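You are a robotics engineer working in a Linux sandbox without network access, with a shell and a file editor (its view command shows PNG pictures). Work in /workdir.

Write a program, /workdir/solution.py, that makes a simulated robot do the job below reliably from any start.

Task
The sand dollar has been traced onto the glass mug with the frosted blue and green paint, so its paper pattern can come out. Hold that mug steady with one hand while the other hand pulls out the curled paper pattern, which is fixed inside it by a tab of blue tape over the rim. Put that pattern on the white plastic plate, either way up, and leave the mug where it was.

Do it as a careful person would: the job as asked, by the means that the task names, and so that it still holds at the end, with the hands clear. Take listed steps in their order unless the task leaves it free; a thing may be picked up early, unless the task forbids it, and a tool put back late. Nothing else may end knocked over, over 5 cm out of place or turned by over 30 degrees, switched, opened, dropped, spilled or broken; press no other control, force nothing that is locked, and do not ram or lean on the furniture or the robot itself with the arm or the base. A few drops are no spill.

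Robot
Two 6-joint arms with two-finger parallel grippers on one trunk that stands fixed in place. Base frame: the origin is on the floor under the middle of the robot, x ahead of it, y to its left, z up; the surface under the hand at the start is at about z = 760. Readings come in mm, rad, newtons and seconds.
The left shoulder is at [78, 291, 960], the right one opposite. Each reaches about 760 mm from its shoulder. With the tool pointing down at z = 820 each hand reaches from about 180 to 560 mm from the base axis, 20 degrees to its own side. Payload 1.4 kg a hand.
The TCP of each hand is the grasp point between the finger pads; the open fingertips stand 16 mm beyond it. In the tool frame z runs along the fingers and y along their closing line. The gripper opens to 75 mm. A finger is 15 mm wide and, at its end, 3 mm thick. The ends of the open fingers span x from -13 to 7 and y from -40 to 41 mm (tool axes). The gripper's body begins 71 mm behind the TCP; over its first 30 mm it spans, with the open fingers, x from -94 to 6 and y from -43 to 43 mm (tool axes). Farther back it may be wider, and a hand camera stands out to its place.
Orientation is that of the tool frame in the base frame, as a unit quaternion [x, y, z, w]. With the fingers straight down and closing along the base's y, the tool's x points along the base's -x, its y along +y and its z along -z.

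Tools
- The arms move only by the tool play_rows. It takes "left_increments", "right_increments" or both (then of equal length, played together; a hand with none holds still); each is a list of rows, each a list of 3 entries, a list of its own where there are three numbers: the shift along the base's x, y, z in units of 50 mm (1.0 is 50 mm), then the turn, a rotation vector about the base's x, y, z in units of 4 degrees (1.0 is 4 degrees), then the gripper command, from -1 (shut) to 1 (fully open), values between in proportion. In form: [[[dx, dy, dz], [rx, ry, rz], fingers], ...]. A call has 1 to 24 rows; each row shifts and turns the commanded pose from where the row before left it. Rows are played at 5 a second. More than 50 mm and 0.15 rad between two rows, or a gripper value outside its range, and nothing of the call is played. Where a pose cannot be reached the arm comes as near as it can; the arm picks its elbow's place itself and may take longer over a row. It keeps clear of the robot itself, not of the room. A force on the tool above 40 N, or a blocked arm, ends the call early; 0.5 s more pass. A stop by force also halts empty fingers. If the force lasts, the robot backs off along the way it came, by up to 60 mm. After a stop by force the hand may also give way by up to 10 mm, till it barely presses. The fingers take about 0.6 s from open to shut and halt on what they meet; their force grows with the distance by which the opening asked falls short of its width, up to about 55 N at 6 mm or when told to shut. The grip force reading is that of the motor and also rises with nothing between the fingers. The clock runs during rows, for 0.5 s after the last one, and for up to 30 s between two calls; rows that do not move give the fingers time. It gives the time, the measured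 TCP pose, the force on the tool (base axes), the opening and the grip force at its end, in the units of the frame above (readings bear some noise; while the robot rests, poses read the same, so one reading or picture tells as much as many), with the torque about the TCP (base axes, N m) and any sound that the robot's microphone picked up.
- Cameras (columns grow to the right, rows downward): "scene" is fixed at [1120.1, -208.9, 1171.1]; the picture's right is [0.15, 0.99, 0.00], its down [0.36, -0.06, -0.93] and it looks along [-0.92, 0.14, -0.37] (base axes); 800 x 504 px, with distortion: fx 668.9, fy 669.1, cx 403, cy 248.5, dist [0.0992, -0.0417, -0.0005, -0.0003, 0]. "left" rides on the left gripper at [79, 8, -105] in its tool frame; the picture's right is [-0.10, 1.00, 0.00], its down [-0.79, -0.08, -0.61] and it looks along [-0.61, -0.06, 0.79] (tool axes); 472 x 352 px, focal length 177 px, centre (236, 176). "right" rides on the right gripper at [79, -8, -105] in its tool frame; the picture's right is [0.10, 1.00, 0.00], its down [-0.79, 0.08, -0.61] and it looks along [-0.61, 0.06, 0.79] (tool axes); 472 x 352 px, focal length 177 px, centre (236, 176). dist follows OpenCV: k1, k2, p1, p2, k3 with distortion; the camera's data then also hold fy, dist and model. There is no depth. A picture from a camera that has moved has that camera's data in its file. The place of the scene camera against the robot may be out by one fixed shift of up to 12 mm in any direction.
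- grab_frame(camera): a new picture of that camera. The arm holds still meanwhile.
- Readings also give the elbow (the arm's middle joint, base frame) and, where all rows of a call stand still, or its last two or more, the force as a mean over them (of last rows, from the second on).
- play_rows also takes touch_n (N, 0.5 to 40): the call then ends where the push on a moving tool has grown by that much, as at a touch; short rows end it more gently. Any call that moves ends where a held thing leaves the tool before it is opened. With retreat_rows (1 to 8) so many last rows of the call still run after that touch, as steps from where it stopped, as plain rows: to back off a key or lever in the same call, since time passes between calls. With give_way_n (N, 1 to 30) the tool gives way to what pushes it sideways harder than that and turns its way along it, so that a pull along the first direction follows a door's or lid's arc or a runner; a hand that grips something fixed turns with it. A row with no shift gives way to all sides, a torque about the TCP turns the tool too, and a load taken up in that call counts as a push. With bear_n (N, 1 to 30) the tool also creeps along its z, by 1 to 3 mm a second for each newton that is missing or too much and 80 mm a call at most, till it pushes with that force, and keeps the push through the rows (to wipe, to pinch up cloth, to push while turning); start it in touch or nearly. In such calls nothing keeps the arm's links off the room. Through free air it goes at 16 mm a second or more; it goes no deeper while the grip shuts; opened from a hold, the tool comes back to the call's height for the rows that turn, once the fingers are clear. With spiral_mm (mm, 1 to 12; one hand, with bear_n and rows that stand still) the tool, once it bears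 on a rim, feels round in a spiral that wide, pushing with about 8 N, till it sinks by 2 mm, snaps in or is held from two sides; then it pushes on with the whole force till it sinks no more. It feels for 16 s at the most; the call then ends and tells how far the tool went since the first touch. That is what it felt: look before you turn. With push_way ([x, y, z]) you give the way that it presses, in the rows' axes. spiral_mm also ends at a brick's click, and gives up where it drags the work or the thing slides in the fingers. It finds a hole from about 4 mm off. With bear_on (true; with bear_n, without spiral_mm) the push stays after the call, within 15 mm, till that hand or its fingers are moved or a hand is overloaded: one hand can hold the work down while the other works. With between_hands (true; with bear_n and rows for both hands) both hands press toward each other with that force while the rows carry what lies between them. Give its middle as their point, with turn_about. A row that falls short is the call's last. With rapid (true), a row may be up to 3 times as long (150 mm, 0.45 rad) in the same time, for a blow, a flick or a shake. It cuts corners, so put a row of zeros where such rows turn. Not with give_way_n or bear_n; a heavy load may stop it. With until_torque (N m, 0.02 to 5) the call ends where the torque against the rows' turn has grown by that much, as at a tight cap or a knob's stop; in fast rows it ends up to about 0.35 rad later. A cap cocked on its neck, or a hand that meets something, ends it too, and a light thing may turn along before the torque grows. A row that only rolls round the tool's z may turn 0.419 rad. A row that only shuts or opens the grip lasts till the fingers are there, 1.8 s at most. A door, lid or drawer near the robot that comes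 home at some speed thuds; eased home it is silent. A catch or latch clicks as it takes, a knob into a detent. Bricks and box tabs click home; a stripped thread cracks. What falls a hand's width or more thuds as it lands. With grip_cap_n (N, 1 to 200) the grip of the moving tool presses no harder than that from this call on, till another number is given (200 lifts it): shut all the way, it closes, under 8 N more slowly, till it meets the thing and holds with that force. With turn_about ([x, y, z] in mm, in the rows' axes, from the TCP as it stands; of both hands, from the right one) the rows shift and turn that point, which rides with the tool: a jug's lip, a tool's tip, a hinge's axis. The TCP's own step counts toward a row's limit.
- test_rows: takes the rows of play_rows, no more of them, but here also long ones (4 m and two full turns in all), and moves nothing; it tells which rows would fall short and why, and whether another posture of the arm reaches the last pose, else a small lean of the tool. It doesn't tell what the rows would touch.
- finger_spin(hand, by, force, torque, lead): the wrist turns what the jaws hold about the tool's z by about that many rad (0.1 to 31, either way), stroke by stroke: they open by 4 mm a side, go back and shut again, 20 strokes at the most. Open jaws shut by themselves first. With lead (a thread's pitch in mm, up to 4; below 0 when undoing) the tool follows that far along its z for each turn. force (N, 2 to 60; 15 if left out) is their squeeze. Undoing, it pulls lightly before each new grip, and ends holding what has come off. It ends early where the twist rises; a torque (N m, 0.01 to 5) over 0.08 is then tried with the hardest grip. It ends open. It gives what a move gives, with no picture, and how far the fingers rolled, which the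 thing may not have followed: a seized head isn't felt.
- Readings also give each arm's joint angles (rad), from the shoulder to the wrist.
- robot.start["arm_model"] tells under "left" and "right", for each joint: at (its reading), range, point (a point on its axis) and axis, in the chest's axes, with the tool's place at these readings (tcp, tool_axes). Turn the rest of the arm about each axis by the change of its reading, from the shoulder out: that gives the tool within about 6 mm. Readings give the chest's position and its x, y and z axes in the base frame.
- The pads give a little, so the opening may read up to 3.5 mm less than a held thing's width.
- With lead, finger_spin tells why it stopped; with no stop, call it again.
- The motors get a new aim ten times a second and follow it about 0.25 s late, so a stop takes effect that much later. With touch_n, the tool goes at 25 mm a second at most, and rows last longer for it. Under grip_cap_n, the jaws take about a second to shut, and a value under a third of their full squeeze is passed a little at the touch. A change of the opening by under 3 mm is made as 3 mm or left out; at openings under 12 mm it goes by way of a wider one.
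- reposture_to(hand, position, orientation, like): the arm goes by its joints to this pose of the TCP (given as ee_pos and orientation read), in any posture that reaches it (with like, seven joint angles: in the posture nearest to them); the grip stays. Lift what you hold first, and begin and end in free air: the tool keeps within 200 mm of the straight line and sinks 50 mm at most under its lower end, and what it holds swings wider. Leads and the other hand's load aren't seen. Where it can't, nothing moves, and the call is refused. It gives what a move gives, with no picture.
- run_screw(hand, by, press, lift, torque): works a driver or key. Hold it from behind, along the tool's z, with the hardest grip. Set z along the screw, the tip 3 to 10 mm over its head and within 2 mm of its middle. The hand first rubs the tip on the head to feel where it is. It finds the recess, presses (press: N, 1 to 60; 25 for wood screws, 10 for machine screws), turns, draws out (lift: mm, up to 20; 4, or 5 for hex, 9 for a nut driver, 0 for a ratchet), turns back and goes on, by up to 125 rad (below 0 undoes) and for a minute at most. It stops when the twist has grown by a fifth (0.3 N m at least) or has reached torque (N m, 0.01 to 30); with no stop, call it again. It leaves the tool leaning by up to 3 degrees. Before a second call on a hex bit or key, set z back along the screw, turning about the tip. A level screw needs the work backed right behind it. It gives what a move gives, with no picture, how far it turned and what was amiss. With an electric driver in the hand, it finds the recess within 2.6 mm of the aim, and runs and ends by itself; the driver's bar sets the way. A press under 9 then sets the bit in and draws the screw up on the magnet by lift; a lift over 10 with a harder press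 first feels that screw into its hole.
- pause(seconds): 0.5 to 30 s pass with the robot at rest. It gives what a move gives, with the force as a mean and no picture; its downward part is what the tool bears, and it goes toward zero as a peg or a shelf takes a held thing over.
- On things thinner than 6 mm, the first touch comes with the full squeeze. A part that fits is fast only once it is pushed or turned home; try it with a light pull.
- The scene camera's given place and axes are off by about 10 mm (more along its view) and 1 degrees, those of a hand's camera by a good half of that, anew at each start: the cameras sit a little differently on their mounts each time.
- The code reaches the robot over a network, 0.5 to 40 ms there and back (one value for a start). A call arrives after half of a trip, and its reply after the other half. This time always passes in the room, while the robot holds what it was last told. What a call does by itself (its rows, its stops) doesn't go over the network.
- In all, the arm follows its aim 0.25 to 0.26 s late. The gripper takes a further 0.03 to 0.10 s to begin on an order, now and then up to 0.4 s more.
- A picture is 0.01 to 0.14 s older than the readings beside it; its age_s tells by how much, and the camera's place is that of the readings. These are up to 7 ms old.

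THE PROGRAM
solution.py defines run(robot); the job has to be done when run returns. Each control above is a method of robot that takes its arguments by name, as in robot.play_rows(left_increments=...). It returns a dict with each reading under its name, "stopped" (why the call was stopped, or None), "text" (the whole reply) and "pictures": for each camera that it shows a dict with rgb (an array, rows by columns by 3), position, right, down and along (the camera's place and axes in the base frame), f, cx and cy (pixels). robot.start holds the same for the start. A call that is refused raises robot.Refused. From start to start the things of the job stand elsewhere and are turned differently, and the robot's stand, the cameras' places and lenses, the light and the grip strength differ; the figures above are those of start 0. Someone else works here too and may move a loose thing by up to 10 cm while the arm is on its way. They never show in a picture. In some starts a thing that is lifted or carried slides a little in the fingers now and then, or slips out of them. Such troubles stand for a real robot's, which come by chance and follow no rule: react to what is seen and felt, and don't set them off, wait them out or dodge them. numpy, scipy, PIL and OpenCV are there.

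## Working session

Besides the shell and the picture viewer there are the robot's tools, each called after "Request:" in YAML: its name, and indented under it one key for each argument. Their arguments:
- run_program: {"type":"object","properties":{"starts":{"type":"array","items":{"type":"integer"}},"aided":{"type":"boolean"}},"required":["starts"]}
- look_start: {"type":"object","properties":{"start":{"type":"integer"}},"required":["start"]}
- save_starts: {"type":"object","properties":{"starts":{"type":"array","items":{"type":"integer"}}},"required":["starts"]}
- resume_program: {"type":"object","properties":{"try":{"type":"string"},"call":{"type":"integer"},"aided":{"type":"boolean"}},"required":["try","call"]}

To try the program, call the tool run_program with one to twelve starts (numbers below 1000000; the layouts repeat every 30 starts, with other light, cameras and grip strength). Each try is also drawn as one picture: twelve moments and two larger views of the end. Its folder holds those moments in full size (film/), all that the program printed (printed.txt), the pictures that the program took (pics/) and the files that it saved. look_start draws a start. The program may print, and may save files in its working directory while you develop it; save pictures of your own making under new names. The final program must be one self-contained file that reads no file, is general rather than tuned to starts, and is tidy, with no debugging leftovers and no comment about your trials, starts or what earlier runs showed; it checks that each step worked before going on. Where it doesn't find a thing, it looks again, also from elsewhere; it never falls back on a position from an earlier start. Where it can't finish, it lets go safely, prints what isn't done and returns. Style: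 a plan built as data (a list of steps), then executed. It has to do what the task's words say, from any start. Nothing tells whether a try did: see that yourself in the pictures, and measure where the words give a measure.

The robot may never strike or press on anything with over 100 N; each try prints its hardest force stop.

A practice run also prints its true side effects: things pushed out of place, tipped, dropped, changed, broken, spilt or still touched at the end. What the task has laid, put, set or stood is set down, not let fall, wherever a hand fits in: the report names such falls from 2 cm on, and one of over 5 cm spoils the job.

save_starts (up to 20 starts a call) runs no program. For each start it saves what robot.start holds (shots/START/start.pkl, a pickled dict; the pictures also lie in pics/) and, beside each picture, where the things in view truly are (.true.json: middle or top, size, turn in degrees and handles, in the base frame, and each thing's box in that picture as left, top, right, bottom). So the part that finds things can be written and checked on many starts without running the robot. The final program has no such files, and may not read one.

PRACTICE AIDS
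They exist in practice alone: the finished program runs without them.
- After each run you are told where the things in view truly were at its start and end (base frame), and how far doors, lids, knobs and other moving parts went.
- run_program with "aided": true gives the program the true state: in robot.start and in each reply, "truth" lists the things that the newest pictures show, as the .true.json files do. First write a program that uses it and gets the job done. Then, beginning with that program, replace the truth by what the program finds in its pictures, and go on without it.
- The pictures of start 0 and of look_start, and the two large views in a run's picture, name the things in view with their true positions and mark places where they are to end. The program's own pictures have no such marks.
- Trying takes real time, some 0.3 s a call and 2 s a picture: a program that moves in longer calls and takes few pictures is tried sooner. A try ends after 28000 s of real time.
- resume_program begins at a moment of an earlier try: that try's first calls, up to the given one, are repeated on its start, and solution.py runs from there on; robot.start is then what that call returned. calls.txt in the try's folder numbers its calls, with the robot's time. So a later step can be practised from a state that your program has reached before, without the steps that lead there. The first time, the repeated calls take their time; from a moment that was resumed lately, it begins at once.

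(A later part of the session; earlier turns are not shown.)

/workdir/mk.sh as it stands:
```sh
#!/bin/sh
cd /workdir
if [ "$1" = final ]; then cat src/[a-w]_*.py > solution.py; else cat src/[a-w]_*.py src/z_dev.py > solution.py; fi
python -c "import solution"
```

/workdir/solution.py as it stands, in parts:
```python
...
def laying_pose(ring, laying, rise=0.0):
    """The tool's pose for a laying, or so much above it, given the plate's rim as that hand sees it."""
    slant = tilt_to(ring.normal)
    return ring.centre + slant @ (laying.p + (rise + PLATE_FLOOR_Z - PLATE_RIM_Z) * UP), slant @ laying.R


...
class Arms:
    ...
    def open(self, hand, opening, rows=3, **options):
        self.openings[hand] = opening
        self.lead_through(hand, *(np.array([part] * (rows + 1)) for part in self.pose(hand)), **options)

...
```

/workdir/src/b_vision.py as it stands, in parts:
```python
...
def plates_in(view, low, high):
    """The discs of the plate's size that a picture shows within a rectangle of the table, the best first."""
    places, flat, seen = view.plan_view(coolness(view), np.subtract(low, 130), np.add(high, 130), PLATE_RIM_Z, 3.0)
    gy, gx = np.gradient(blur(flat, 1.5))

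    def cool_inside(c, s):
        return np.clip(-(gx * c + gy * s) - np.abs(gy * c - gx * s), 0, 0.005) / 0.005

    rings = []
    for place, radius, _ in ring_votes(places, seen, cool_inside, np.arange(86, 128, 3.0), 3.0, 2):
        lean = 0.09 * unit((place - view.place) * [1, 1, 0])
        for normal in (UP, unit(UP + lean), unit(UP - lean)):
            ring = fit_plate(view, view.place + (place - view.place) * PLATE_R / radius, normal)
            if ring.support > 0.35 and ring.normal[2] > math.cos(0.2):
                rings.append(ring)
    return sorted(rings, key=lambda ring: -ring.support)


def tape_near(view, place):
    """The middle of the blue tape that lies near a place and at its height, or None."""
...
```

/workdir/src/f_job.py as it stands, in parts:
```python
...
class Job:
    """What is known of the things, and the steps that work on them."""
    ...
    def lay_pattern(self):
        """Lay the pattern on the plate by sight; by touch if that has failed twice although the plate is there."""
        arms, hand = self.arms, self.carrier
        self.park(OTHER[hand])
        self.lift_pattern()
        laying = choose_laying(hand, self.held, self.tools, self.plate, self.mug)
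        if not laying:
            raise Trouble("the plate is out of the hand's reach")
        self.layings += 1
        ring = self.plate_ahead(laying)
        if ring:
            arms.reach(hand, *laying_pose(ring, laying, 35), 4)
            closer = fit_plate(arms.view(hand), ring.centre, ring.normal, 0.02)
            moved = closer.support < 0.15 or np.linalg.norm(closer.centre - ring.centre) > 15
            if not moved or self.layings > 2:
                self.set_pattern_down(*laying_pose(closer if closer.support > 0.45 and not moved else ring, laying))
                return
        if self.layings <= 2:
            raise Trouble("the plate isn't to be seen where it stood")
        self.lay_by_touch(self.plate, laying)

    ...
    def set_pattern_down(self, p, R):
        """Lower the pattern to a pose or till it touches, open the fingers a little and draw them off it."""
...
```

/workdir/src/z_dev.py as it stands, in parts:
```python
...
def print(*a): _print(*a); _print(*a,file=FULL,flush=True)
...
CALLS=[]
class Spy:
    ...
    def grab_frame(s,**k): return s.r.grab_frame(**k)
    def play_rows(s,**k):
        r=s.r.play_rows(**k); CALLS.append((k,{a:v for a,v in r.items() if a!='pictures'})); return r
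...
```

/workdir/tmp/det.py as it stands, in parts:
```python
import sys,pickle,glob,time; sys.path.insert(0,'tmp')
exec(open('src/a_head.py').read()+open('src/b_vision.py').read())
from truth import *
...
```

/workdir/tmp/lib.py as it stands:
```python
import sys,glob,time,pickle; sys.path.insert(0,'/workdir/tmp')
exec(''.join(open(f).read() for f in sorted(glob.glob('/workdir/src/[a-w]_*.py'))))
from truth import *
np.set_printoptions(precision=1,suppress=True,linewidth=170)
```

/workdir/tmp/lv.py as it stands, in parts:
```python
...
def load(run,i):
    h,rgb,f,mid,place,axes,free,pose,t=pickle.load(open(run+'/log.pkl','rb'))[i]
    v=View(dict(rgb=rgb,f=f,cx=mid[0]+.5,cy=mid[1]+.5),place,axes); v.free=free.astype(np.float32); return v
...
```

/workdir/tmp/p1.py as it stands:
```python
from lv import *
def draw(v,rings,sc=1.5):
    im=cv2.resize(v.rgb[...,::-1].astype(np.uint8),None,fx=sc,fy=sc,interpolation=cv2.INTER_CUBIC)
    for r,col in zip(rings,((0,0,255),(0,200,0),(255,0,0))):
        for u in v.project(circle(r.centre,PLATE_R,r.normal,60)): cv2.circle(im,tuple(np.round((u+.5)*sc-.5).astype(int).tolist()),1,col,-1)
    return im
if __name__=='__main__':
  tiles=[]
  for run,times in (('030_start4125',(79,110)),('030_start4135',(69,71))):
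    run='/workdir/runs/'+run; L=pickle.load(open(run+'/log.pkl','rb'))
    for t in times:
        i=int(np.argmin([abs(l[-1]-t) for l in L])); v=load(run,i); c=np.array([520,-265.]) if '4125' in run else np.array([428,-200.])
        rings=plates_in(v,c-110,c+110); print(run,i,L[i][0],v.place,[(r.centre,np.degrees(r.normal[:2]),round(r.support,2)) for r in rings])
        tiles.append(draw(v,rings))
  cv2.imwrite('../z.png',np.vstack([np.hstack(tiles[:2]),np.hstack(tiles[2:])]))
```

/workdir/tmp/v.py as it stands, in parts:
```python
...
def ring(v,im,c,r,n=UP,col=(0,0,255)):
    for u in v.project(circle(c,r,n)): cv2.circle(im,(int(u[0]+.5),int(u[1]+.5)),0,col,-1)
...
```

```bash
cd /workdir; cat tmp/p6.py; cat tmp/lv.py; cat tmp/drop2.py; ls runs | tail -15; cat runs/031_start4125/full.txt | grep -v "move\|joints" | tail -50
```

```text
from p1 import *
run='/workdir/runs/031_start4125'; L=pickle.load(open(run+'/log.pkl','rb')); tiles=[]
for i,l in enumerate(L):
    if l[0]=='right' and 68<l[-1]<100 or i==len(L)-3:
        v=load(run,i); c=np.array([520,-265.]); rings=plates_in(v,c-110,c+110); print(i,l[-1],[(r.centre,np.degrees(r.normal[:2]),round(r.support,2)) for r in rings[:2]]); tiles.append(draw(v,rings[:1],1.2))
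cv2.imwrite('../z.png',np.vstack([np.hstack(tiles[:2]),np.hstack((tiles+tiles)[2:4])]))
from lib import *
def load(run,i):
    h,rgb,f,mid,place,axes,free,pose,t=pickle.load(open(run+'/log.pkl','rb'))[i]
    v=View(dict(rgb=rgb,f=f,cx=mid[0]+.5,cy=mid[1]+.5),place,axes); v.free=free.astype(np.float32); return v
if __name__=='__main__':
  tiles=[]
  for run in sorted(glob.glob('/workdir/runs/019_start*')):
    v=load(run,-1); l=patterns_in(v,*AREA); l=[x for x in l]; 
    import re
    m=re.findall(r'disc=array\(\[ *([-\d.]+) *, *([-\d.]+)',open(run+'/full.txt').read())[-1]; c=np.array(m,float)
    ch=[v.plan_view(v.rgb[...,k],c-75,c+75,LYING_Z,0.4)[1] for k in range(3)]
    im=np.clip(np.dstack(ch)*1.2,0,255).astype(np.uint8)[:374,:374][::-1,:,::-1].copy(); cv2.putText(im,run[-7:],(5,15),0,0.5,(0,0,255)); tiles.append(im)
  cv2.imwrite('z.png',np.vstack([np.hstack(tiles[:4]),np.hstack(tiles[4:])]))

# ---- experiment: let the pattern go on the way, once
_done=[]
def _drop(job):
    if _done: return job.lay_pattern()
    _done.append(1)
    arms,hand=job.arms,job.carrier
    job.park(OTHER[hand]); job.lift_pattern()
    rng=np.random.default_rng(int(abs(arms.pose(hand)[0]).sum()*10))
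    laying=choose_laying(hand,job.held,job.tools,job.plate,job.mug); floor=np.r_[job.plate[:2],PLATE_FLOOR_Z]
    goal=joints_for(hand,floor+laying.p+190*UP,laying.R); q=arms.joints(hand); share=rng.uniform(0.3,0.6)
    arms.by_joints(hand,[q,q+share*(goal-q)],20)
    arms.open(hand,40); arms.shift(hand,30*UP); arms.shut(hand,25)
    raise Trouble('let go on purpose')
PLAN=[s._replace(action=_drop) if s.name.startswith('lay') else s for s in PLAN]
030_start4126
030_start4135
030_start4137
031_start3003
031_start4123
031_start4125
031_start4135
031_start5223
031_start5228
031_start5233
031_start5240
031_start5242
031_start5245
031_start5247
031_start5249
t26 have the mug within reach of both hands
roles right 6.6 (8, 48) (220, 30) 0.0 
t26 hold the mug
       rim #11 [-0.9 -0.9 -1.6] [ 0.7 -0.8] sup 0.70 h 136 3
       rim #12 [-0.4 -2.7 -0.8] [ 0.9 -0.7] sup 0.67 h 114 0
       rim #13 [ 0.6 -0.4  0.4] [ 0.7 -0.5] sup 0.58 h 85 2
    t42 shut left 4.1 25.7 [529.4 157.1 852.7]
t42 pull the pattern out
       rim #14 [-0.9  1.6  3.2] [-0.2 -1. ] sup 0.62 h 105 -5
       rim #15 [-0.1  0.2  0.7] [-0.2 -1.1] sup 0.57 h 77 -1
       rim #16 [-0.3 -0.2 -0.7] [-0.2 -1.1] sup 0.44 h 46 -3
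    t60 shut right 9.8 32.1 [435.2 122.1 863.5]
    t61 right [434.8 120.  877.4] [-0.5, -0.4, -2.4] 9.6 ['heard: pop']
t67 let go of the mug
t70 lay the pattern on the plate
           route [ 0 80  0  0] 3 [296.9  44.7 142.7 236.9] [511.2 270.5 104.9  92.2] 0.1s
       fit_plate [-5.6 11.8 10.6] [3.8 8.1] sup 0.23 h 94
Couldn't lay the pattern on the plate: the plate isn't to be seen where it stood.
t90 raise the hands
t94 find the plate
    t103 plate left [ 519.8 -266.5  777. ]
    t106 plate left [ 517.5 -266.7  777. ]
t106 find the mug
    t111 mug left (array([488.6, 119.8]), 182, False)
    t113 mug left (array([488.3, 117.4]), 182, False)
t113 lay the pattern on the plate
           route [ 0 80  0  0] 3 [516.2 542.5 210.  123.4] [510.5 266.1 104.9  90. ] 0.0s
Couldn't lay the pattern on the plate: the plate isn't to be seen where it stood.
t127 raise the hands
t127 find the plate
    t136 plate left [ 520.3 -266.6  777. ]
    t139 plate left [ 520.5 -265.   777. ]
t139 find the mug
    t143 mug left (array([489.1, 120.5]), 182, False)
    t145 mug left (array([488.4, 118. ]), 182, False)
t145 lay the pattern on the plate
           route [ 0 80  0  0] 3 [517.5 542.8 206.4 121.5] [510.8 264.8 104.9  92.6] 0.0s
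       fit_plate [ -3.4 -20.2  -5.3] [-6.8  6.2] sup 0.26 h 131
t175 see that the pattern lies on the plate
           route [ 0 80  0  0] 3 [524.  310.4  82.8 109.4] [504.2 303.6 141.5 206.8] 0.0s
       patterns #36 [Lying(disc=array([ 523.7, -259. ,  770. ]), tab=array([ 511.1, -298.9,  770. ]))]
t178 raise the hands
t178 raise the hands
t178 see where the mug stands
    t182 mug left (array([489.4, 120. ]), 182, False)
    t185 mug left (array([489. , 117.7]), 182, False)
t185 carry the mug back
t185 raise the hands
t185 park the arms
Done.
```

View /workdir/z.png

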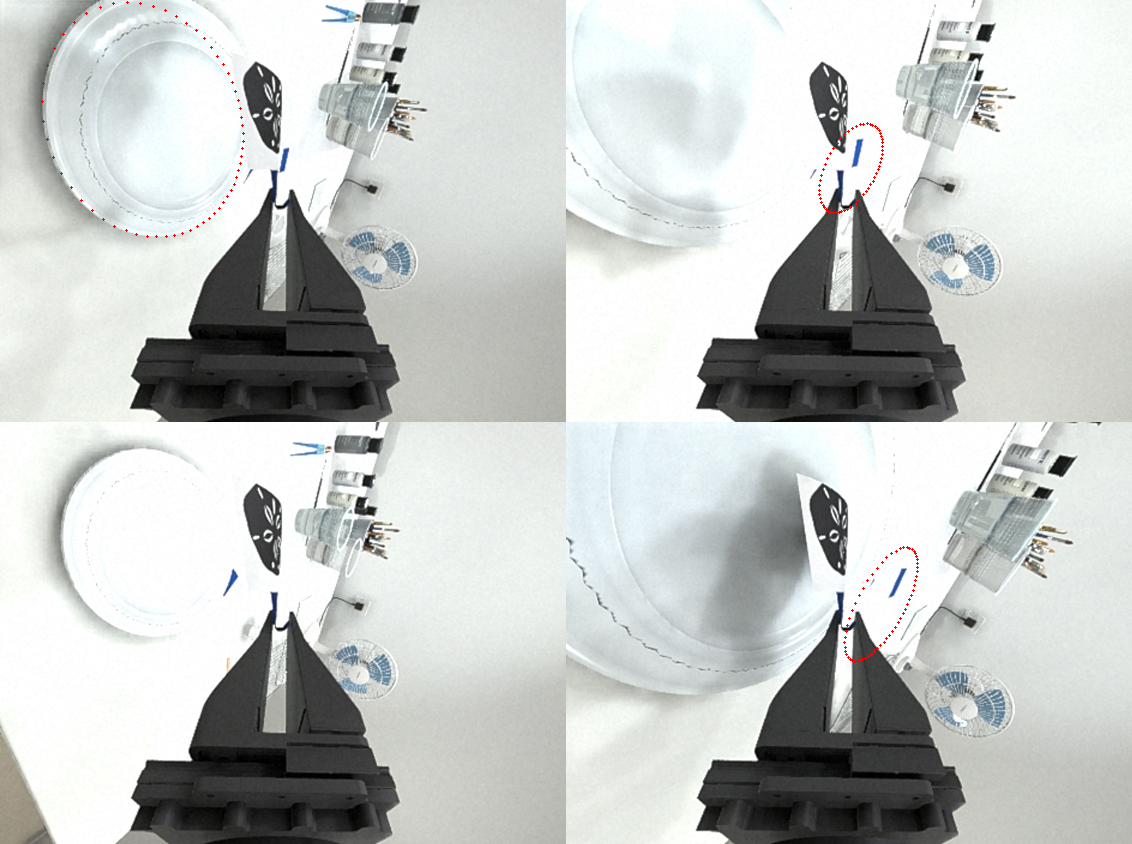

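```bash
cd /workdir; python - <<'E'
import re
p='src/b_vision.py'; s=open(p).read()
old="""            if ring.support > 0.35 and ring.normal[2] > math.cos(0.2):
                rings.append(ring)
    return sorted(rings, key=lambda ring: -ring.support)


def tape_near"""
new="""            astray = np.abs(ring.centre[:2] - np.clip(ring.centre[:2], low, high)).max()
            if ring.support > 0.35 and ring.normal[2] > math.cos(0.2) and astray < 50:
                rings.append(ring)
    return sorted(rings, key=lambda ring: -ring.support)


def tape_near"""
assert old in s; open(p,'w').write(s.replace(old,new))
p='src/f_job.py'; s=open(p).read()
old="""            moved = closer.support < 0.15 or np.linalg.norm(closer.centre - ring.centre) > 15
            if not moved or self.layings > 2:
                self.set_pattern_down(*laying_pose(closer if closer.support > 0.45 and not moved else ring, laying))
                return
"""
new="""            if closer.support > 0.15 and np.linalg.norm(closer.centre - ring.centre) < 15:
                self.set_pattern_down(*laying_pose(closer if closer.support > 0.45 else ring, laying))
                return
"""
assert old in s; open(p,'w').write(s.replace(old,new))
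E
cat > tmp/touch.py <<'E'

# ---- experiment: lay by touch at once
def _none(self,laying):
    self.layings=3; return None
Job.plate_ahead=_none
E
./mk.sh; cat tmp/touch.py >> solution.py; python -c "import solution"
```

```text
(no output)
```

Request:
run_program:
  starts: [4125,0,3,7,10,13,21,27]

```text
start 4125: the program ran to its end; ended at 127 s after 74 calls; force stops 0; side effects: none; picture: runs/032_start4125/film.png
truly, at the start (base frame, mm): painted glass mug middle [493.0, 142.0, 807.0], turned -98.0 degrees; taped pattern middle [448.0, 112.0, 822.0], turned -98.0 degrees; plastic plate middle [520.0, -273.0, 769.0], turned 51.0 degrees; mixing cup middle [720.0, -435.0, 780.0], turned -90.0 degrees
truly, at the end (base frame, mm): painted glass mug middle [491.0, 141.0, 807.0], turned -98.0 degrees; taped pattern middle [512.0, -266.0, 769.0], turned 149.0 degrees; plastic plate middle [518.0, -274.0, 769.0], turned 49.0 degrees
roles right 6.6 (8, 48) (220, 30) 0.0 
Done.

start 0: the program ran to its end; ended at 101 s after 60 calls; force stops 0; side effects: none; picture: runs/032_start0/film.png
truly, at the start (base frame, mm): painted glass mug middle [465.0, 138.0, 807.0], turned -123.0 degrees; taped pattern middle [412.0, 130.0, 822.0], turned -123.0 degrees; plastic plate middle [413.0, -216.0, 769.0], turned -47.0 degrees
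truly, at the end (base frame, mm): painted glass mug middle [466.0, 138.0, 807.0], turned -126.0 degrees; taped pattern middle [414.0, -215.0, 769.0], turned -177.0 degrees; plastic plate middle [414.0, -214.0, 769.0], turned -50.0 degrees; stirring stick middle [620.0, -500.0, 761.0], turned -84.0 degrees
roles right 6.8 (8, 48) (208, -10) 0.0 
Done.

start 3: the program ran to its end; ended at 102 s after 60 calls; force stops 0; side effects: none; picture: runs/032_start3/film.png
truly, at the start (base frame, mm): painted glass mug middle [414.0, 130.0, 807.0], turned -35.0 degrees; taped pattern middle [420.0, 77.0, 822.0], turned -35.0 degrees; plastic plate middle [460.0, -245.0, 769.0], turned -54.0 degrees
truly, at the end (base frame, mm): painted glass mug middle [421.0, 129.0, 807.0], turned -35.0 degrees; taped pattern middle [450.0, -243.0, 774.0], turned -14.0 degrees; plastic plate middle [463.0, -244.0, 769.0], turned -54.0 degrees; stirring stick middle [620.0, -500.0, 761.0], turned -84.0 degrees
roles right 10.3 (352, 48) (124, 62) 0.0 
Done.

start 7: the program ran to its end; ended at 358 s after 216 calls; force stops 0; side effects: mug was pushed out of place; pattern was dropped, not set down; mug was dropped, not set down; taped pattern was let fall 13 cm into its place; picture: runs/032_start7/film.png
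truly, at the start (base frame, mm): painted glass mug middle [416.0, 249.0, 807.0], turned 151.0 degrees; taped pattern middle [404.0, 301.0, 822.0], turned 151.0 degrees; plastic plate middle [355.0, -153.0, 769.0], turned 24.0 degrees; masking tape roll middle [691.0, 359.0, 772.0], turned -65.0 degrees
truly, at the end (base frame, mm): painted glass mug middle [628.0, 16.0, 802.0], turned 94.0 degrees; taped pattern middle [652.0, 70.0, 815.0], turned 119.0 degrees; plastic plate middle [355.0, -153.0, 769.0], turned 24.0 degrees; stirring stick middle [570.0, -450.0, 761.0], turned -84.0 degrees; mixing cup middle [620.0, -335.0, 780.0], turned -90.0 degrees
truly, parts that move: grey bottle flip lid turns from 0 (shut) to 150 (open) degrees: -0 at the start, -0 to -0 on the way, -0 at the end
roles left 7.6 (5, 12) (231, 62) 0.0 
Couldn't lay the pattern on the plate: stopped in row 11 (left hand): the held thing left the tool; the commanded pose is now the measured one.
Couldn't find the mug: the mug isn't to be seen.
Couldn't find the mug: the mug isn't to be seen.
Couldn't find the mug: the mug isn't to be seen.
Couldn't find the mug: the mug isn't to be seen.
Couldn't find the mug: the mug isn't to be seen.
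Couldn't see where the mug stands: the mug isn't to be seen.
Couldn't see where the mug stands: the mug isn't to be seen.
Couldn't see where the mug stands: the mug isn't to be seen.
Not done: the pattern is to lie on the plate; the mug is to stand where it was.

start 10: the program ran to its end; ended at 108 s after 61 calls; force stops 0; side effects: none; picture: runs/032_start10/film.png
truly, at the start (base frame, mm): painted glass mug middle [452.0, 266.0, 807.0], turned 48.0 degrees; taped pattern middle [506.0, 265.0, 822.0], turned 48.0 degrees; plastic plate middle [476.0, -61.0, 769.0], turned -162.0 degrees
truly, at the end (base frame, mm): painted glass mug middle [452.0, 268.0, 807.0], turned 50.0 degrees; taped pattern middle [466.0, -52.0, 774.0], turned -54.0 degrees; plastic plate middle [477.0, -62.0, 769.0], turned -162.0 degrees; stirring stick middle [620.0, -500.0, 761.0], turned -84.0 degrees
roles left 12.3 (354, 18) (184, 62) 0.0 
Done.

start 13: the program ran to its end; ended at 110 s after 60 calls; force stops 0; side effects: none; picture: runs/032_start13/film.png
truly, at the start (base frame, mm): painted glass mug middle [451.0, 105.0, 807.0], turned -64.0 degrees; taped pattern middle [431.0, 56.0, 822.0], turned -64.0 degrees; plastic plate middle [545.0, -208.0, 769.0], turned -93.0 degrees; mixing cup middle [720.0, -385.0, 780.0], turned -90.0 degrees
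truly, at the end (base frame, mm): painted glass mug middle [449.0, 106.0, 807.0], turned -62.0 degrees; taped pattern middle [539.0, -175.0, 774.0], turned -61.0 degrees; plastic plate middle [542.0, -203.0, 769.0], turned -93.0 degrees
roles left 10.4 (352, 54) (119, 38) -52.0 
Done.

start 21: the program ran to its end; ended at 104 s after 59 calls; force stops 0; side effects: none; picture: runs/032_start21/film.png
truly, at the start (base frame, mm): painted glass mug middle [418.0, 48.0, 807.0], turned 146.0 degrees; taped pattern middle [411.0, 101.0, 822.0], turned 146.0 degrees; plastic plate middle [434.0, -273.0, 769.0], turned 170.0 degrees
truly, at the end (base frame, mm): painted glass mug middle [417.0, 47.0, 807.0], turned 149.0 degrees; taped pattern middle [443.0, -266.0, 769.0], turned 43.0 degrees; plastic plate middle [437.0, -277.0, 769.0], turned 170.0 degrees; stirring stick middle [620.0, -500.0, 761.0], turned -84.0 degrees
roles left 6.8 (5, 12) (195, 46) 0.0 
Done.

start 27: the program ran to its end; ended at 105 s after 61 calls; force stops 0; side effects: none; picture: runs/032_start27/film.png
truly, at the start (base frame, mm): painted glass mug middle [506.0, 240.0, 807.0], turned -128.0 degrees; taped pattern middle [452.0, 237.0, 822.0], turned -128.0 degrees; plastic plate middle [455.0, -120.0, 769.0], turned -16.0 degrees
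truly, at the end (base frame, mm): painted glass mug middle [506.0, 243.0, 807.0], turned -130.0 degrees; taped pattern middle [448.0, -131.0, 774.0], turned -110.0 degrees; plastic plate middle [458.0, -123.0, 769.0], turned -16.0 degrees; stirring stick middle [620.0, -500.0, 761.0], turned -84.0 degrees
truly, parts that move: grey bottle flip lid turns from 0 (shut) to 150 (open) degrees: -0 at the start, -0 to -0 on the way, -0 at the end
roles left 8.9 (4, 0) (171, 62) 0.0 
Done.
```

```bash
cd /workdir; head -70 runs/032_start7/full.txt | cut -c1-230
```

```text
t0 raise the hands
t0 find the plate
    t0 plate left None
    t0 plate right [ 348.9 -149.2  777. ]
           t5 joints right 2 at [ 342.  -153.2  948.5] miss [-2.4 -1.3 -0.9]
    t5 plate right [ 352.5 -151.4  777. ]
t5 find the mug
    t5 mug left (array([394.2, 253.4]), 64, True)
           t10 joints left 2 at [406.6 250.2 964.8] miss [-0.9  0.2  1.6]
    t10 mug left (array([399. , 259.7]), 64, True)
t10 have the mug within reach of both hands
roles left 7.6 (5, 12) (231, 62) 0.0 
t10 hold the mug
           t14 joints left 2 at [ 300.4  465.1 1044. ] miss [-0.3  0.4 -0.9]
           t16 joints right 2 at [367.  185.8 941.9] miss [0.1 0.3 3.1]
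       rim #7 [-2.7  6.9 12.3] [ 0.4 -2.4] sup 0.56 h 60 3
           t20 move right [381.8 197.8 920.4] miss [ 0.6 -0.8 -2.1] [-0.5  0.   0.2] q [113  70 146   0 -60  40] [-3.0, -5.1, 1.3]
       rim #8 [ 2.6 -0.8 -1.5] [ 1.7 -1.8] sup 0.53 h 32 3
           t23 move right [400.3 205.3 894.8] miss [-0.5  0.7  0.4] [ 0.4 -0.1 -0.1] q [110  79 138   0 -57  41] [-2.2, -5.6, 0.4]
           t25 move right [421.8 216.7 857.5] miss [1.  0.8 1.2] [ 0.1 -0.   0.1] q [107  93 128  -5 -54  38] [-3.6, -7.1, 1.6]
    t28 shut right 5.1 23.6 [424.7 222.1 861.4]
t28 pull the pattern out
           t30 joints left 2 at [419.4 312.3 950.6] miss [ 0.3 -0.3  0.7]
       rim #10 [ 5.7  7.6 -1.9] [-1.3 -1.7] sup 0.72 h 181 -10
           t34 move left [432.3 313.7 922. ] miss [ 1.3 -0.9 -0.5] [-0.1  0.1 -0.1] q [  1  36 161  98 -10  63] [3.5, 0.2, 2.0]
       rim #11 [0.3 2.1 0.4] [-1.1 -1.7] sup 0.68 h 151 0
           t37 move left [433.9 316.4 890.3] miss [-0.4  1.4 -1.1] [-0.1  0.2 -0.4] q [  2  40 170  87 -10  66] [3.2, -0.5, 2.3]
       rim #12 [-0.5  1.  -0.2] [-1.3 -1.3] sup 0.60 h 120 0
           t41 move left [433.9 318.4 859.9] miss [ 0.1 -0.1 -0.3] [-0.   0.3  0.1] q [  2  43 177  76 -11  65] [1.3, -0.5, 2.6]
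    t44 left [430.8 316.4 857.2] [-1.5, -0.1, 1.6] 10.9 ['heard: pop']
    t44 shut left 10.9 22.1 [430.8 316.4 857.2]
           t45 move left [430.3 315.9 877.2] miss [ -4.3  -0.  -10.9] [ 0.3  1.7 -0.5] q [  2  43 174  83 -12  67] [-1.9, 0.7, -5.4]
           t47 move left [427.4 312.1 902. ] miss [  0.8   8.7 -10.1] [ 2.6  1.1 -0.3] q [  2  40 168  91  -8  67] [4.3, 2.4, -9.4]
           t49 move left [425.6 309.9 929. ] miss [ 4.5 12.  -8. ] [ 2.9 -0.1  0.2] q [  2  36 162  99  -7  66] [1.8, 4.6, -12.1]
           t50 move left [424.9 309.3 957. ] miss [ 8.5 10.6 -8.8] [ 2.3 -0.9  1. ] q [  2  35 152 108  -8  65] [-1.7, 4.0, -14.8]
           t52 joints left 2 at [435.7 322.  969.3] miss [ 2.5  2.1 -7.9]
t52 let go of the mug
           t55 move right [408.8 219.  935.8] miss [ -2.6  -5.7 -24.8] [-2.7  2.1  0.6] q [109  78 140  -8 -55  41] [5.1, 6.6, 1.3]
t55 lay the pattern on the plate
    t57 right [533.8 -91.5 909.6] [-1.7, -1.7, -1.4] 32.3 ['heard: thud', 'stopped in row 11 (left hand): the held thing left the tool; the commanded pose is now the']
Couldn't lay the pattern on the plate: stopped in row 11 (left hand): the held thing left the tool; the commanded pose is now the measured one.
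t57 raise the hands
t57 find the plate
           t60 joints right 2 at [ 301.9 -179.1 1014.4] miss [2.4 0.9 1.8]
    t60 plate right [ 353.5 -151.4  777. ]
           t62 joints right 2 at [ 346.3 -154.3  950. ] miss [-2.7 -0.3  0.6]
    t62 plate right [ 352.5 -151.3  777. ]
t62 find the mug
           t66 joints left 2 at [338.5 272.9 999. ] miss [ -0.9   4.6 -13.6]
    t66 mug left None
           t69 joints left 2 at [ 388.7  160.3 1000.4] miss [  3.1   4.4 -12.2]
    t69 mug left None
           t73 joints right 2 at [ 380.9 -236.3 1014.3] miss [-0.5 -2.5  1.7]
    t73 mug right None
           t76 joints left 2 at [ 408.8  339.7 1001.9] miss [ -1.2   4.1 -10.7]
    t76 mug left None
           t80 joints right 2 at [432.5 -80.  993.3] miss [-1.1  2.4 -2.3]
    t80 mug right None
           t84 joints right 2 at [ 391.3 -408.7 1012.7] miss [-0.8 -5.   0.1]
    t84 mug right None
           t88 joints left 2 at [ 289.2   62.7 1012.3] miss [-0.1 -1.6 -0.3]
    t88 mug left None
           t91 joints left 2 at [485.8 208.5 987.2] miss [ 3.9  4.4 -8.4]
    t91 mug left None
           t95 joints left 2 at [ 273.4  272.  1009.6] miss [ 2.7  1.8 -3. ]
    t95 mug left None
           t98 joints right 2 at [ 470.3 -259.4  995.8] miss [0.7 1.9 0.2]
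    t98 mug right None
Couldn't find the mug: the mug isn't to be seen.
t98 raise the hands
```

View /workdir/runs/032_start7/film.png

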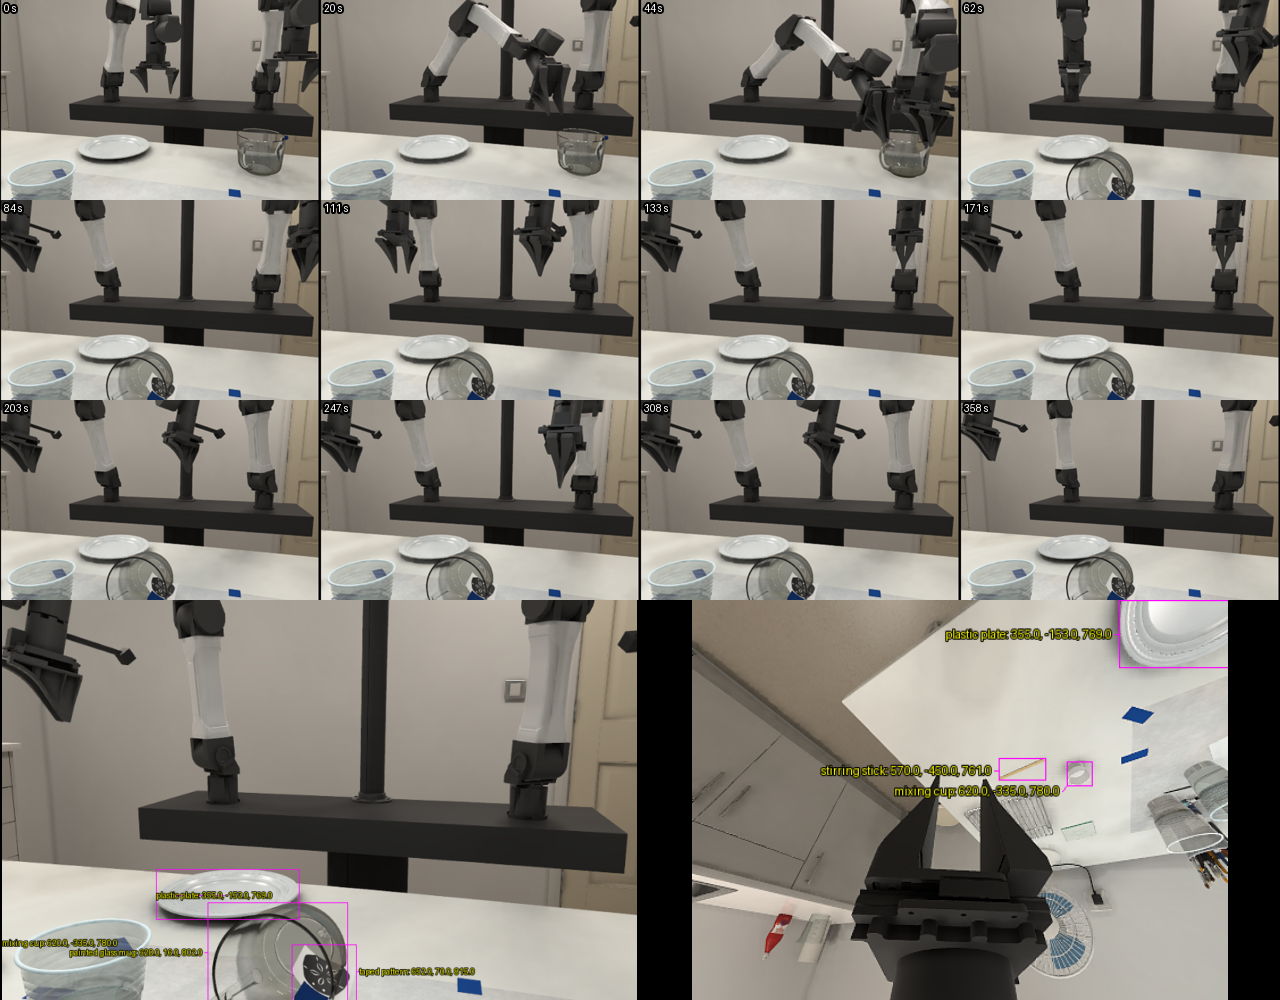

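```bash
cd /workdir; sed -n 1,60p runs/032_start7/calls.txt | cut -c1-150; ls runs/032_start7/film; grep -c pop runs/0[23]*/full.txt | head -0; python - <<'E'
import glob,re
for f in sorted(glob.glob('/workdir/runs/0[23]*/full.txt')):
    L=open(f).read().split('\n')
    for i,l in enumerate(L):
        if 'pop' in l and i+1<len(L) and 'shut' in L[i+1]: print(f,l.strip(),'|',L[i+1].strip())
E
```

```text
1 0.0 s grab_frame
2 0.8 s grab_frame
3 1.0 s grab_frame
4 2.4 s grab_frame
5 5.4 s play_rows
6 5.4 s grab_frame
7 6.7 s grab_frame
8 9.5 s play_rows
9 9.5 s grab_frame
10 13.5 s play_rows
11 16.4 s play_rows
12 16.4 s grab_frame
13 19.6 s play_rows
14 19.6 s grab_frame
15 23.3 s play_rows
16 23.3 s grab_frame
17 24.7 s play_rows
18 27.8 s play_rows
19 30.3 s play_rows
20 30.4 s grab_frame
21 33.6 s play_rows
22 33.7 s grab_frame
23 37.3 s play_rows
24 37.3 s grab_frame
25 40.8 s play_rows
26 43.9 s play_rows
27 45.2 s play_rows
28 47.0 s play_rows
29 48.7 s play_rows
30 50.5 s play_rows
31 51.8 s play_rows
32 53.1 s play_rows
33 54.6 s play_rows
34 57.4 s play_rows
35 59.7 s play_rows
36 59.8 s grab_frame
37 62.5 s play_rows
38 62.5 s grab_frame
39 66.0 s play_rows
40 66.0 s grab_frame
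41 69.3 s play_rows
42 69.4 s grab_frame
43 72.7 s play_rows
44 72.7 s grab_frame
45 75.8 s play_rows
46 75.8 s grab_frame
47 79.5 s play_rows
48 79.5 s grab_frame
49 83.9 s play_rows
50 83.9 s grab_frame
51 87.7 s play_rows
52 87.7 s grab_frame
53 91.3 s play_rows
54 91.3 s grab_frame
55 94.8 s play_rows
56 94.8 s grab_frame
57 97.8 s play_rows
58 97.9 s grab_frame
59 101.3 s play_rows
60 101.3 s grab_frame
00_0s.png
01_20s.png
02_44s.png
03_62s.png
04_84s.png
05_111s.png
06_133s.png
07_171s.png
08_203s.png
09_247s.png
10_308s.png
11_358s.png
/workdir/runs/020_start11/full.txt t47 left [436.5 106.  863.2] [-3.7, 1.9, 0.1] 10.1 ['heard: pop'] | t47 shut left 10.1 25.1 [436.5 106.  863.2]
/workdir/runs/020_start28/full.txt t50 right [380.8   4.6 853.3] [1.2, 0.3, 1.6] 10.2 ['heard: pop'] | t50 shut right 10.2 25.0 [380.8   4.6 853.3]
/workdir/runs/020_start4/full.txt t48 right [487.5  -3.9 848.7] [-2.5, -2.5, 1.7] 9.7 ['heard: pop'] | t48 shut right 9.7 31.3 [487.5  -3.9 848.7]
/workdir/runs/021_start22/full.txt t48 left [426.6 -59.3 860.5] [-1.4, 2.0, 1.2] 9.0 ['heard: pop'] | t48 shut left 9.0 33.2 [426.6 -59.3 860.5]
/workdir/runs/021_start4/full.txt t41 right [487.2  -2.6 848.5] [-1.7, -2.0, 0.7] 9.9 ['heard: pop'] | t41 shut right 9.9 29.6 [487.2  -2.6 848.5]
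/workdir/runs/022_start3002/full.txt t58 right [ 619.6 -101.7  846.5] [-6.5, -1.0, 0.4] 10.1 ['heard: pop'] | t58 shut right 10.1 25.3 [ 619.6 -101.7  846.5]
/workdir/runs/022_start3004/full.txt t47 right [487.1  -4.  847.7] [-1.0, -1.8, 1.4] 9.9 ['heard: pop'] | t47 shut right 9.9 27.9 [487.1  -4.  847.7]
/workdir/runs/022_start3006/full.txt t41 right [390.8   9.8 860.6] [-0.8, -0.9, 1.7] 9.9 ['heard: pop'] | t41 shut right 9.9 28.1 [390.8   9.8 860.6]
/workdir/runs/022_start3020/full.txt t81 right [413.3 272.1 872.6] [-4.7, -6.7, 0.7] 9.5 ['heard: pop'] | t81 shut right 9.5 29.7 [413.3 272.1 872.6]
/workdir/runs/030_start4113/full.txt t50 right [411.4  72.8 865.4] [-2.0, -4.1, 0.1] 9.8 ['heard: pop'] | t50 shut right 9.8 25.5 [411.4  72.8 865.4]
/workdir/runs/030_start4118/full.txt t49 right [406.3  76.1 866. ] [-1.6, -1.6, -0.1] 9.6 ['heard: pop'] | t49 shut right 9.6 27.6 [406.3  76.1 866. ]
/workdir/runs/030_start4119/full.txt t42 left [441.7  44.  853.6] [-0.8, 0.4, -0.2] 10.0 ['heard: pop'] | t42 shut left 10.0 24.6 [441.7  44.  853.6]
/workdir/runs/030_start4121/full.txt t45 left [434.3 110.2 863.5] [-4.7, 1.0, 0.8] 9.9 ['heard: pop'] | t45 shut left 9.9 25.2 [434.3 110.2 863.5]
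/workdir/runs/030_start4135/full.txt t48 left [476.8 173.8 870.1] [-1.2, 0.9, 1.5] 10.0 ['heard: pop'] | t48 shut left 10.0 29.5 [476.8 173.8 870.1]
/workdir/runs/031_start4123/full.txt t49 left [423.2  37.3 872.7] [-4.5, 2.3, 2.9] 10.6 ['heard: pop'] | t49 shut left 10.6 22.2 [423.2  37.3 872.7]
/workdir/runs/031_start4135/full.txt t46 left [476.  172.2 870.2] [-1.9, -0.3, 1.3] 10.0 ['heard: pop'] | t46 shut left 10.0 27.2 [476.  172.2 870.2]
/workdir/runs/031_start5223/full.txt t46 right [415.2  71.7 863. ] [-0.6, -0.8, 0.9] 9.9 ['heard: pop'] | t46 shut right 9.9 24.4 [415.2  71.7 863. ]
/workdir/runs/031_start5228/full.txt t51 right [404.8  79.2 863.6] [-1.5, -1.9, 0.7] 9.7 ['heard: pop'] | t51 shut right 9.7 32.1 [404.8  79.2 863.6]
/workdir/runs/031_start5240/full.txt t98 right [294.2 308.6 878.1] [-2.6, -5.4, 0.6] 9.4 ['heard: pop'] | t98 shut right 9.4 25.6 [294.2 308.6 878.1]
/workdir/runs/032_start0/full.txt t46 right [406.8 155.5 869.3] [-0.9, -2.2, 2.5] 9.8 ['heard: pop'] | t46 shut right 9.8 24.1 [406.8 155.5 869.3]
/workdir/runs/032_start13/full.txt t48 left [414.5  40.2 878.3] [-2.1, 1.8, 1.9] 9.7 ['heard: pop'] | t48 shut left 9.7 27.1 [414.5  40.2 878.3]
/workdir/runs/032_start21/full.txt t44 left [420.3  99.7 859.4] [-2.8, 0.0, -0.5] 9.9 ['heard: pop'] | t44 shut left 9.9 27.6 [420.3  99.7 859.4]
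/workdir/runs/032_start3/full.txt t46 right [411.3  74.1 863.7] [-1.1, -3.0, 1.5] 9.9 ['heard: pop'] | t46 shut right 9.9 27.1 [411.3  74.1 863.7]
/workdir/runs/032_start4125/full.txt t63 right [435.2 119.7 859. ] [-0.6, 0.6, -0.8] 10.1 ['heard: pop'] | t63 shut right 10.1 31.0 [435.2 119.7 859. ]
/workdir/runs/032_start7/full.txt t44 left [430.8 316.4 857.2] [-1.5, -0.1, 1.6] 10.9 ['heard: pop'] | t44 shut left 10.9 22.1 [430.8 316.4 857.2]
```

```bash
cd /workdir; cat > solution.py <<'E'
import pickle, numpy as np, cv2
def run(robot):
    C=pickle.load(open('/workdir/runs/032_start7/calls.pkl','rb')) if False else CALLS
    rows=[]
    def snap(k):
        ims=[robot.grab_frame(camera=c)['pictures'][c]['rgb'] for c in ('left','right','scene')]
        s=ims[2][130:482,328:800]
        rows.append(np.hstack([ims[0],ims[1],s]))
    snap(0)
    for k in C:
        r=robot.play_rows(**k); print({a:r[a] for a in r if a.endswith(('pos','force','width'))}); snap(1)
    cv2.imwrite('seq.png',np.vstack(rows)[...,::-1])
E
python - <<'E'
import pickle
C=pickle.load(open('/workdir/runs/032_start7/calls.pkl','rb'))
idx=[i for i,(k,r) in enumerate(C) if 44.5<r['time_s']<55]
print([C[i][1]['time_s'] for i in idx])
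open('/workdir/solution.py','a').write('\nCALLS='+repr([C[i][0] for i in idx])+'\n')
E
```

```text
[45.2, 47.0, 48.7, 50.5, 51.8, 53.1, 54.6]
```

Request:
resume_program:
  try: "032_start7"
  call: 26

```text
start 7: the program ran to its end; ended at 56 s after 31 calls; force stops 0; side effects: mug was pushed out of place; mug is still touched; pattern is still touched; picture: runs/033_start7/film.png
truly, at the start (base frame, mm): painted glass mug middle [416.0, 249.0, 807.0], turned 151.0 degrees; taped pattern middle [404.0, 301.0, 822.0], turned 151.0 degrees; plastic plate middle [355.0, -153.0, 769.0], turned 24.0 degrees; masking tape roll middle [691.0, 359.0, 772.0], turned -65.0 degrees
truly, at the end (base frame, mm): painted glass mug middle [408.0, 252.0, 897.0], turned 141.0 degrees; taped pattern middle [397.0, 297.0, 932.0], turned 139.0 degrees; plastic plate middle [355.0, -153.0, 769.0], turned 24.0 degrees; masking tape roll middle [691.0, 359.0, 772.0], turned -65.0 degrees; upturned paint cap middle [745.0, 171.0, 768.0], turned -70.0 degrees; primer cap middle [758.0, 321.0, 841.0], turned -6.0 degrees; primer bottle middle [758.0, 321.0, 803.0], turned -6.0 degrees; soft-grip flat brush middle [750.0, 65.0, 765.0], turned 18.0 degrees; soft-grip round brush middle [749.0, 52.0, 764.0], turned 22.0 degrees; paper towel middle [762.0, 33.0, 761.0], its own corners [[631.0, 61.0, 761.0], [687.0, -78.0, 761.0], [893.0, 5.0, 761.0], [838.0, 143.0, 761.0]], 100% lying open; spare pattern middle [820.0, 317.0, 760.0], its own corners [[781.0, 300.0, 760.0], [819.0, 274.0, 760.0], [859.0, 335.0, 760.0], [821.0, 360.0, 760.0]], 100% lying open; sand dollar pattern middle [825.0, 305.0, 761.0], its own corners [[782.0, 302.0, 761.0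], [810.0, 265.0, 761.0], [869.0, 309.0, 761.0], [840.0, 346.0, 761.0]], 100% lying open
{'left_ee_pos': [426.1, 315.9, 865.8], 'left_force': [0.3, 0.8, -8.7], 'left_width': 10.6, 'left_grip_force': 21.0, 'right_ee_pos': [424.0, 223.9, 862.1], 'right_force': [1.1, 3.8, -0.4], 'right_width': 5.1, 'right_grip_force': 25.3}
{'left_ee_pos': [428.1, 321.5, 892.0], 'left_force': [0.8, 2.6, -10.1], 'left_width': 9.6, 'left_grip_force': 27.7, 'right_ee_pos': [429.1, 232.0, 874.4], 'right_force': [-0.8, -1.9, 1.6], 'right_width': 5.8, 'right_grip_force': 28.2}
{'left_ee_pos': [431.4, 321.8, 921.9], 'left_force': [2.8, 3.1, -10.6], 'left_width': 9.6, 'left_grip_force': 26.2, 'right_ee_pos': [433.8, 235.0, 894.3], 'right_force': [-1.2, -1.7, 3.6], 'right_width': 6.7, 'right_grip_force': 26.4}
{'left_ee_pos': [434.4, 319.8, 947.2], 'left_force': [3.3, 5.9, -12.8], 'left_width': 9.6, 'left_grip_force': 26.9, 'right_ee_pos': [437.1, 238.7, 905.9], 'right_force': [-1.9, -3.0, 4.1], 'right_width': 8.0, 'right_grip_force': 27.4}
{'left_ee_pos': [436.3, 321.9, 968.8], 'left_force': [3.3, 4.5, -13.6], 'left_width': 9.9, 'left_grip_force': 28.4, 'right_ee_pos': [440.1, 242.9, 920.9], 'right_force': [-0.4, 0.3, 5.6], 'right_width': 8.3, 'right_grip_force': 29.1}
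{'left_ee_pos': [427.9, 309.2, 974.3], 'left_force': [1.2, -0.1, -4.2], 'left_mean force': [1.58, 1.44, -9.57], 'left_width': 9.9, 'left_grip_force': 28.2, 'right_ee_pos': [434.5, 234.9, 904.2], 'right_force': [-1.9, -2.3, 5.9], 'right_mean force': [-0.93, -0.76, 5.25], 'right_width': 32.3, 'right_grip_force': 0.0}
{'left_ee_pos': [410.9, 292.4, 973.5], 'left_force': [0.8, -2.1, -1.9], 'left_width': 9.3, 'left_grip_force': 25.1, 'right_ee_pos': [406.4, 213.6, 912.3], 'right_force': [4.9, 7.2, 0.9], 'right_width': 32.3, 'right_grip_force': 0.3}
```

```bash
cd /workdir; python - <<'E'
import cv2, numpy as np
im=cv2.imread('runs/033_start7/seq.png'); h=352
cv2.imwrite('z.png',np.vstack([im[k*h:(k+1)*h] for k in (0,1,2,4)]))
E
```

```text
(no output)
```

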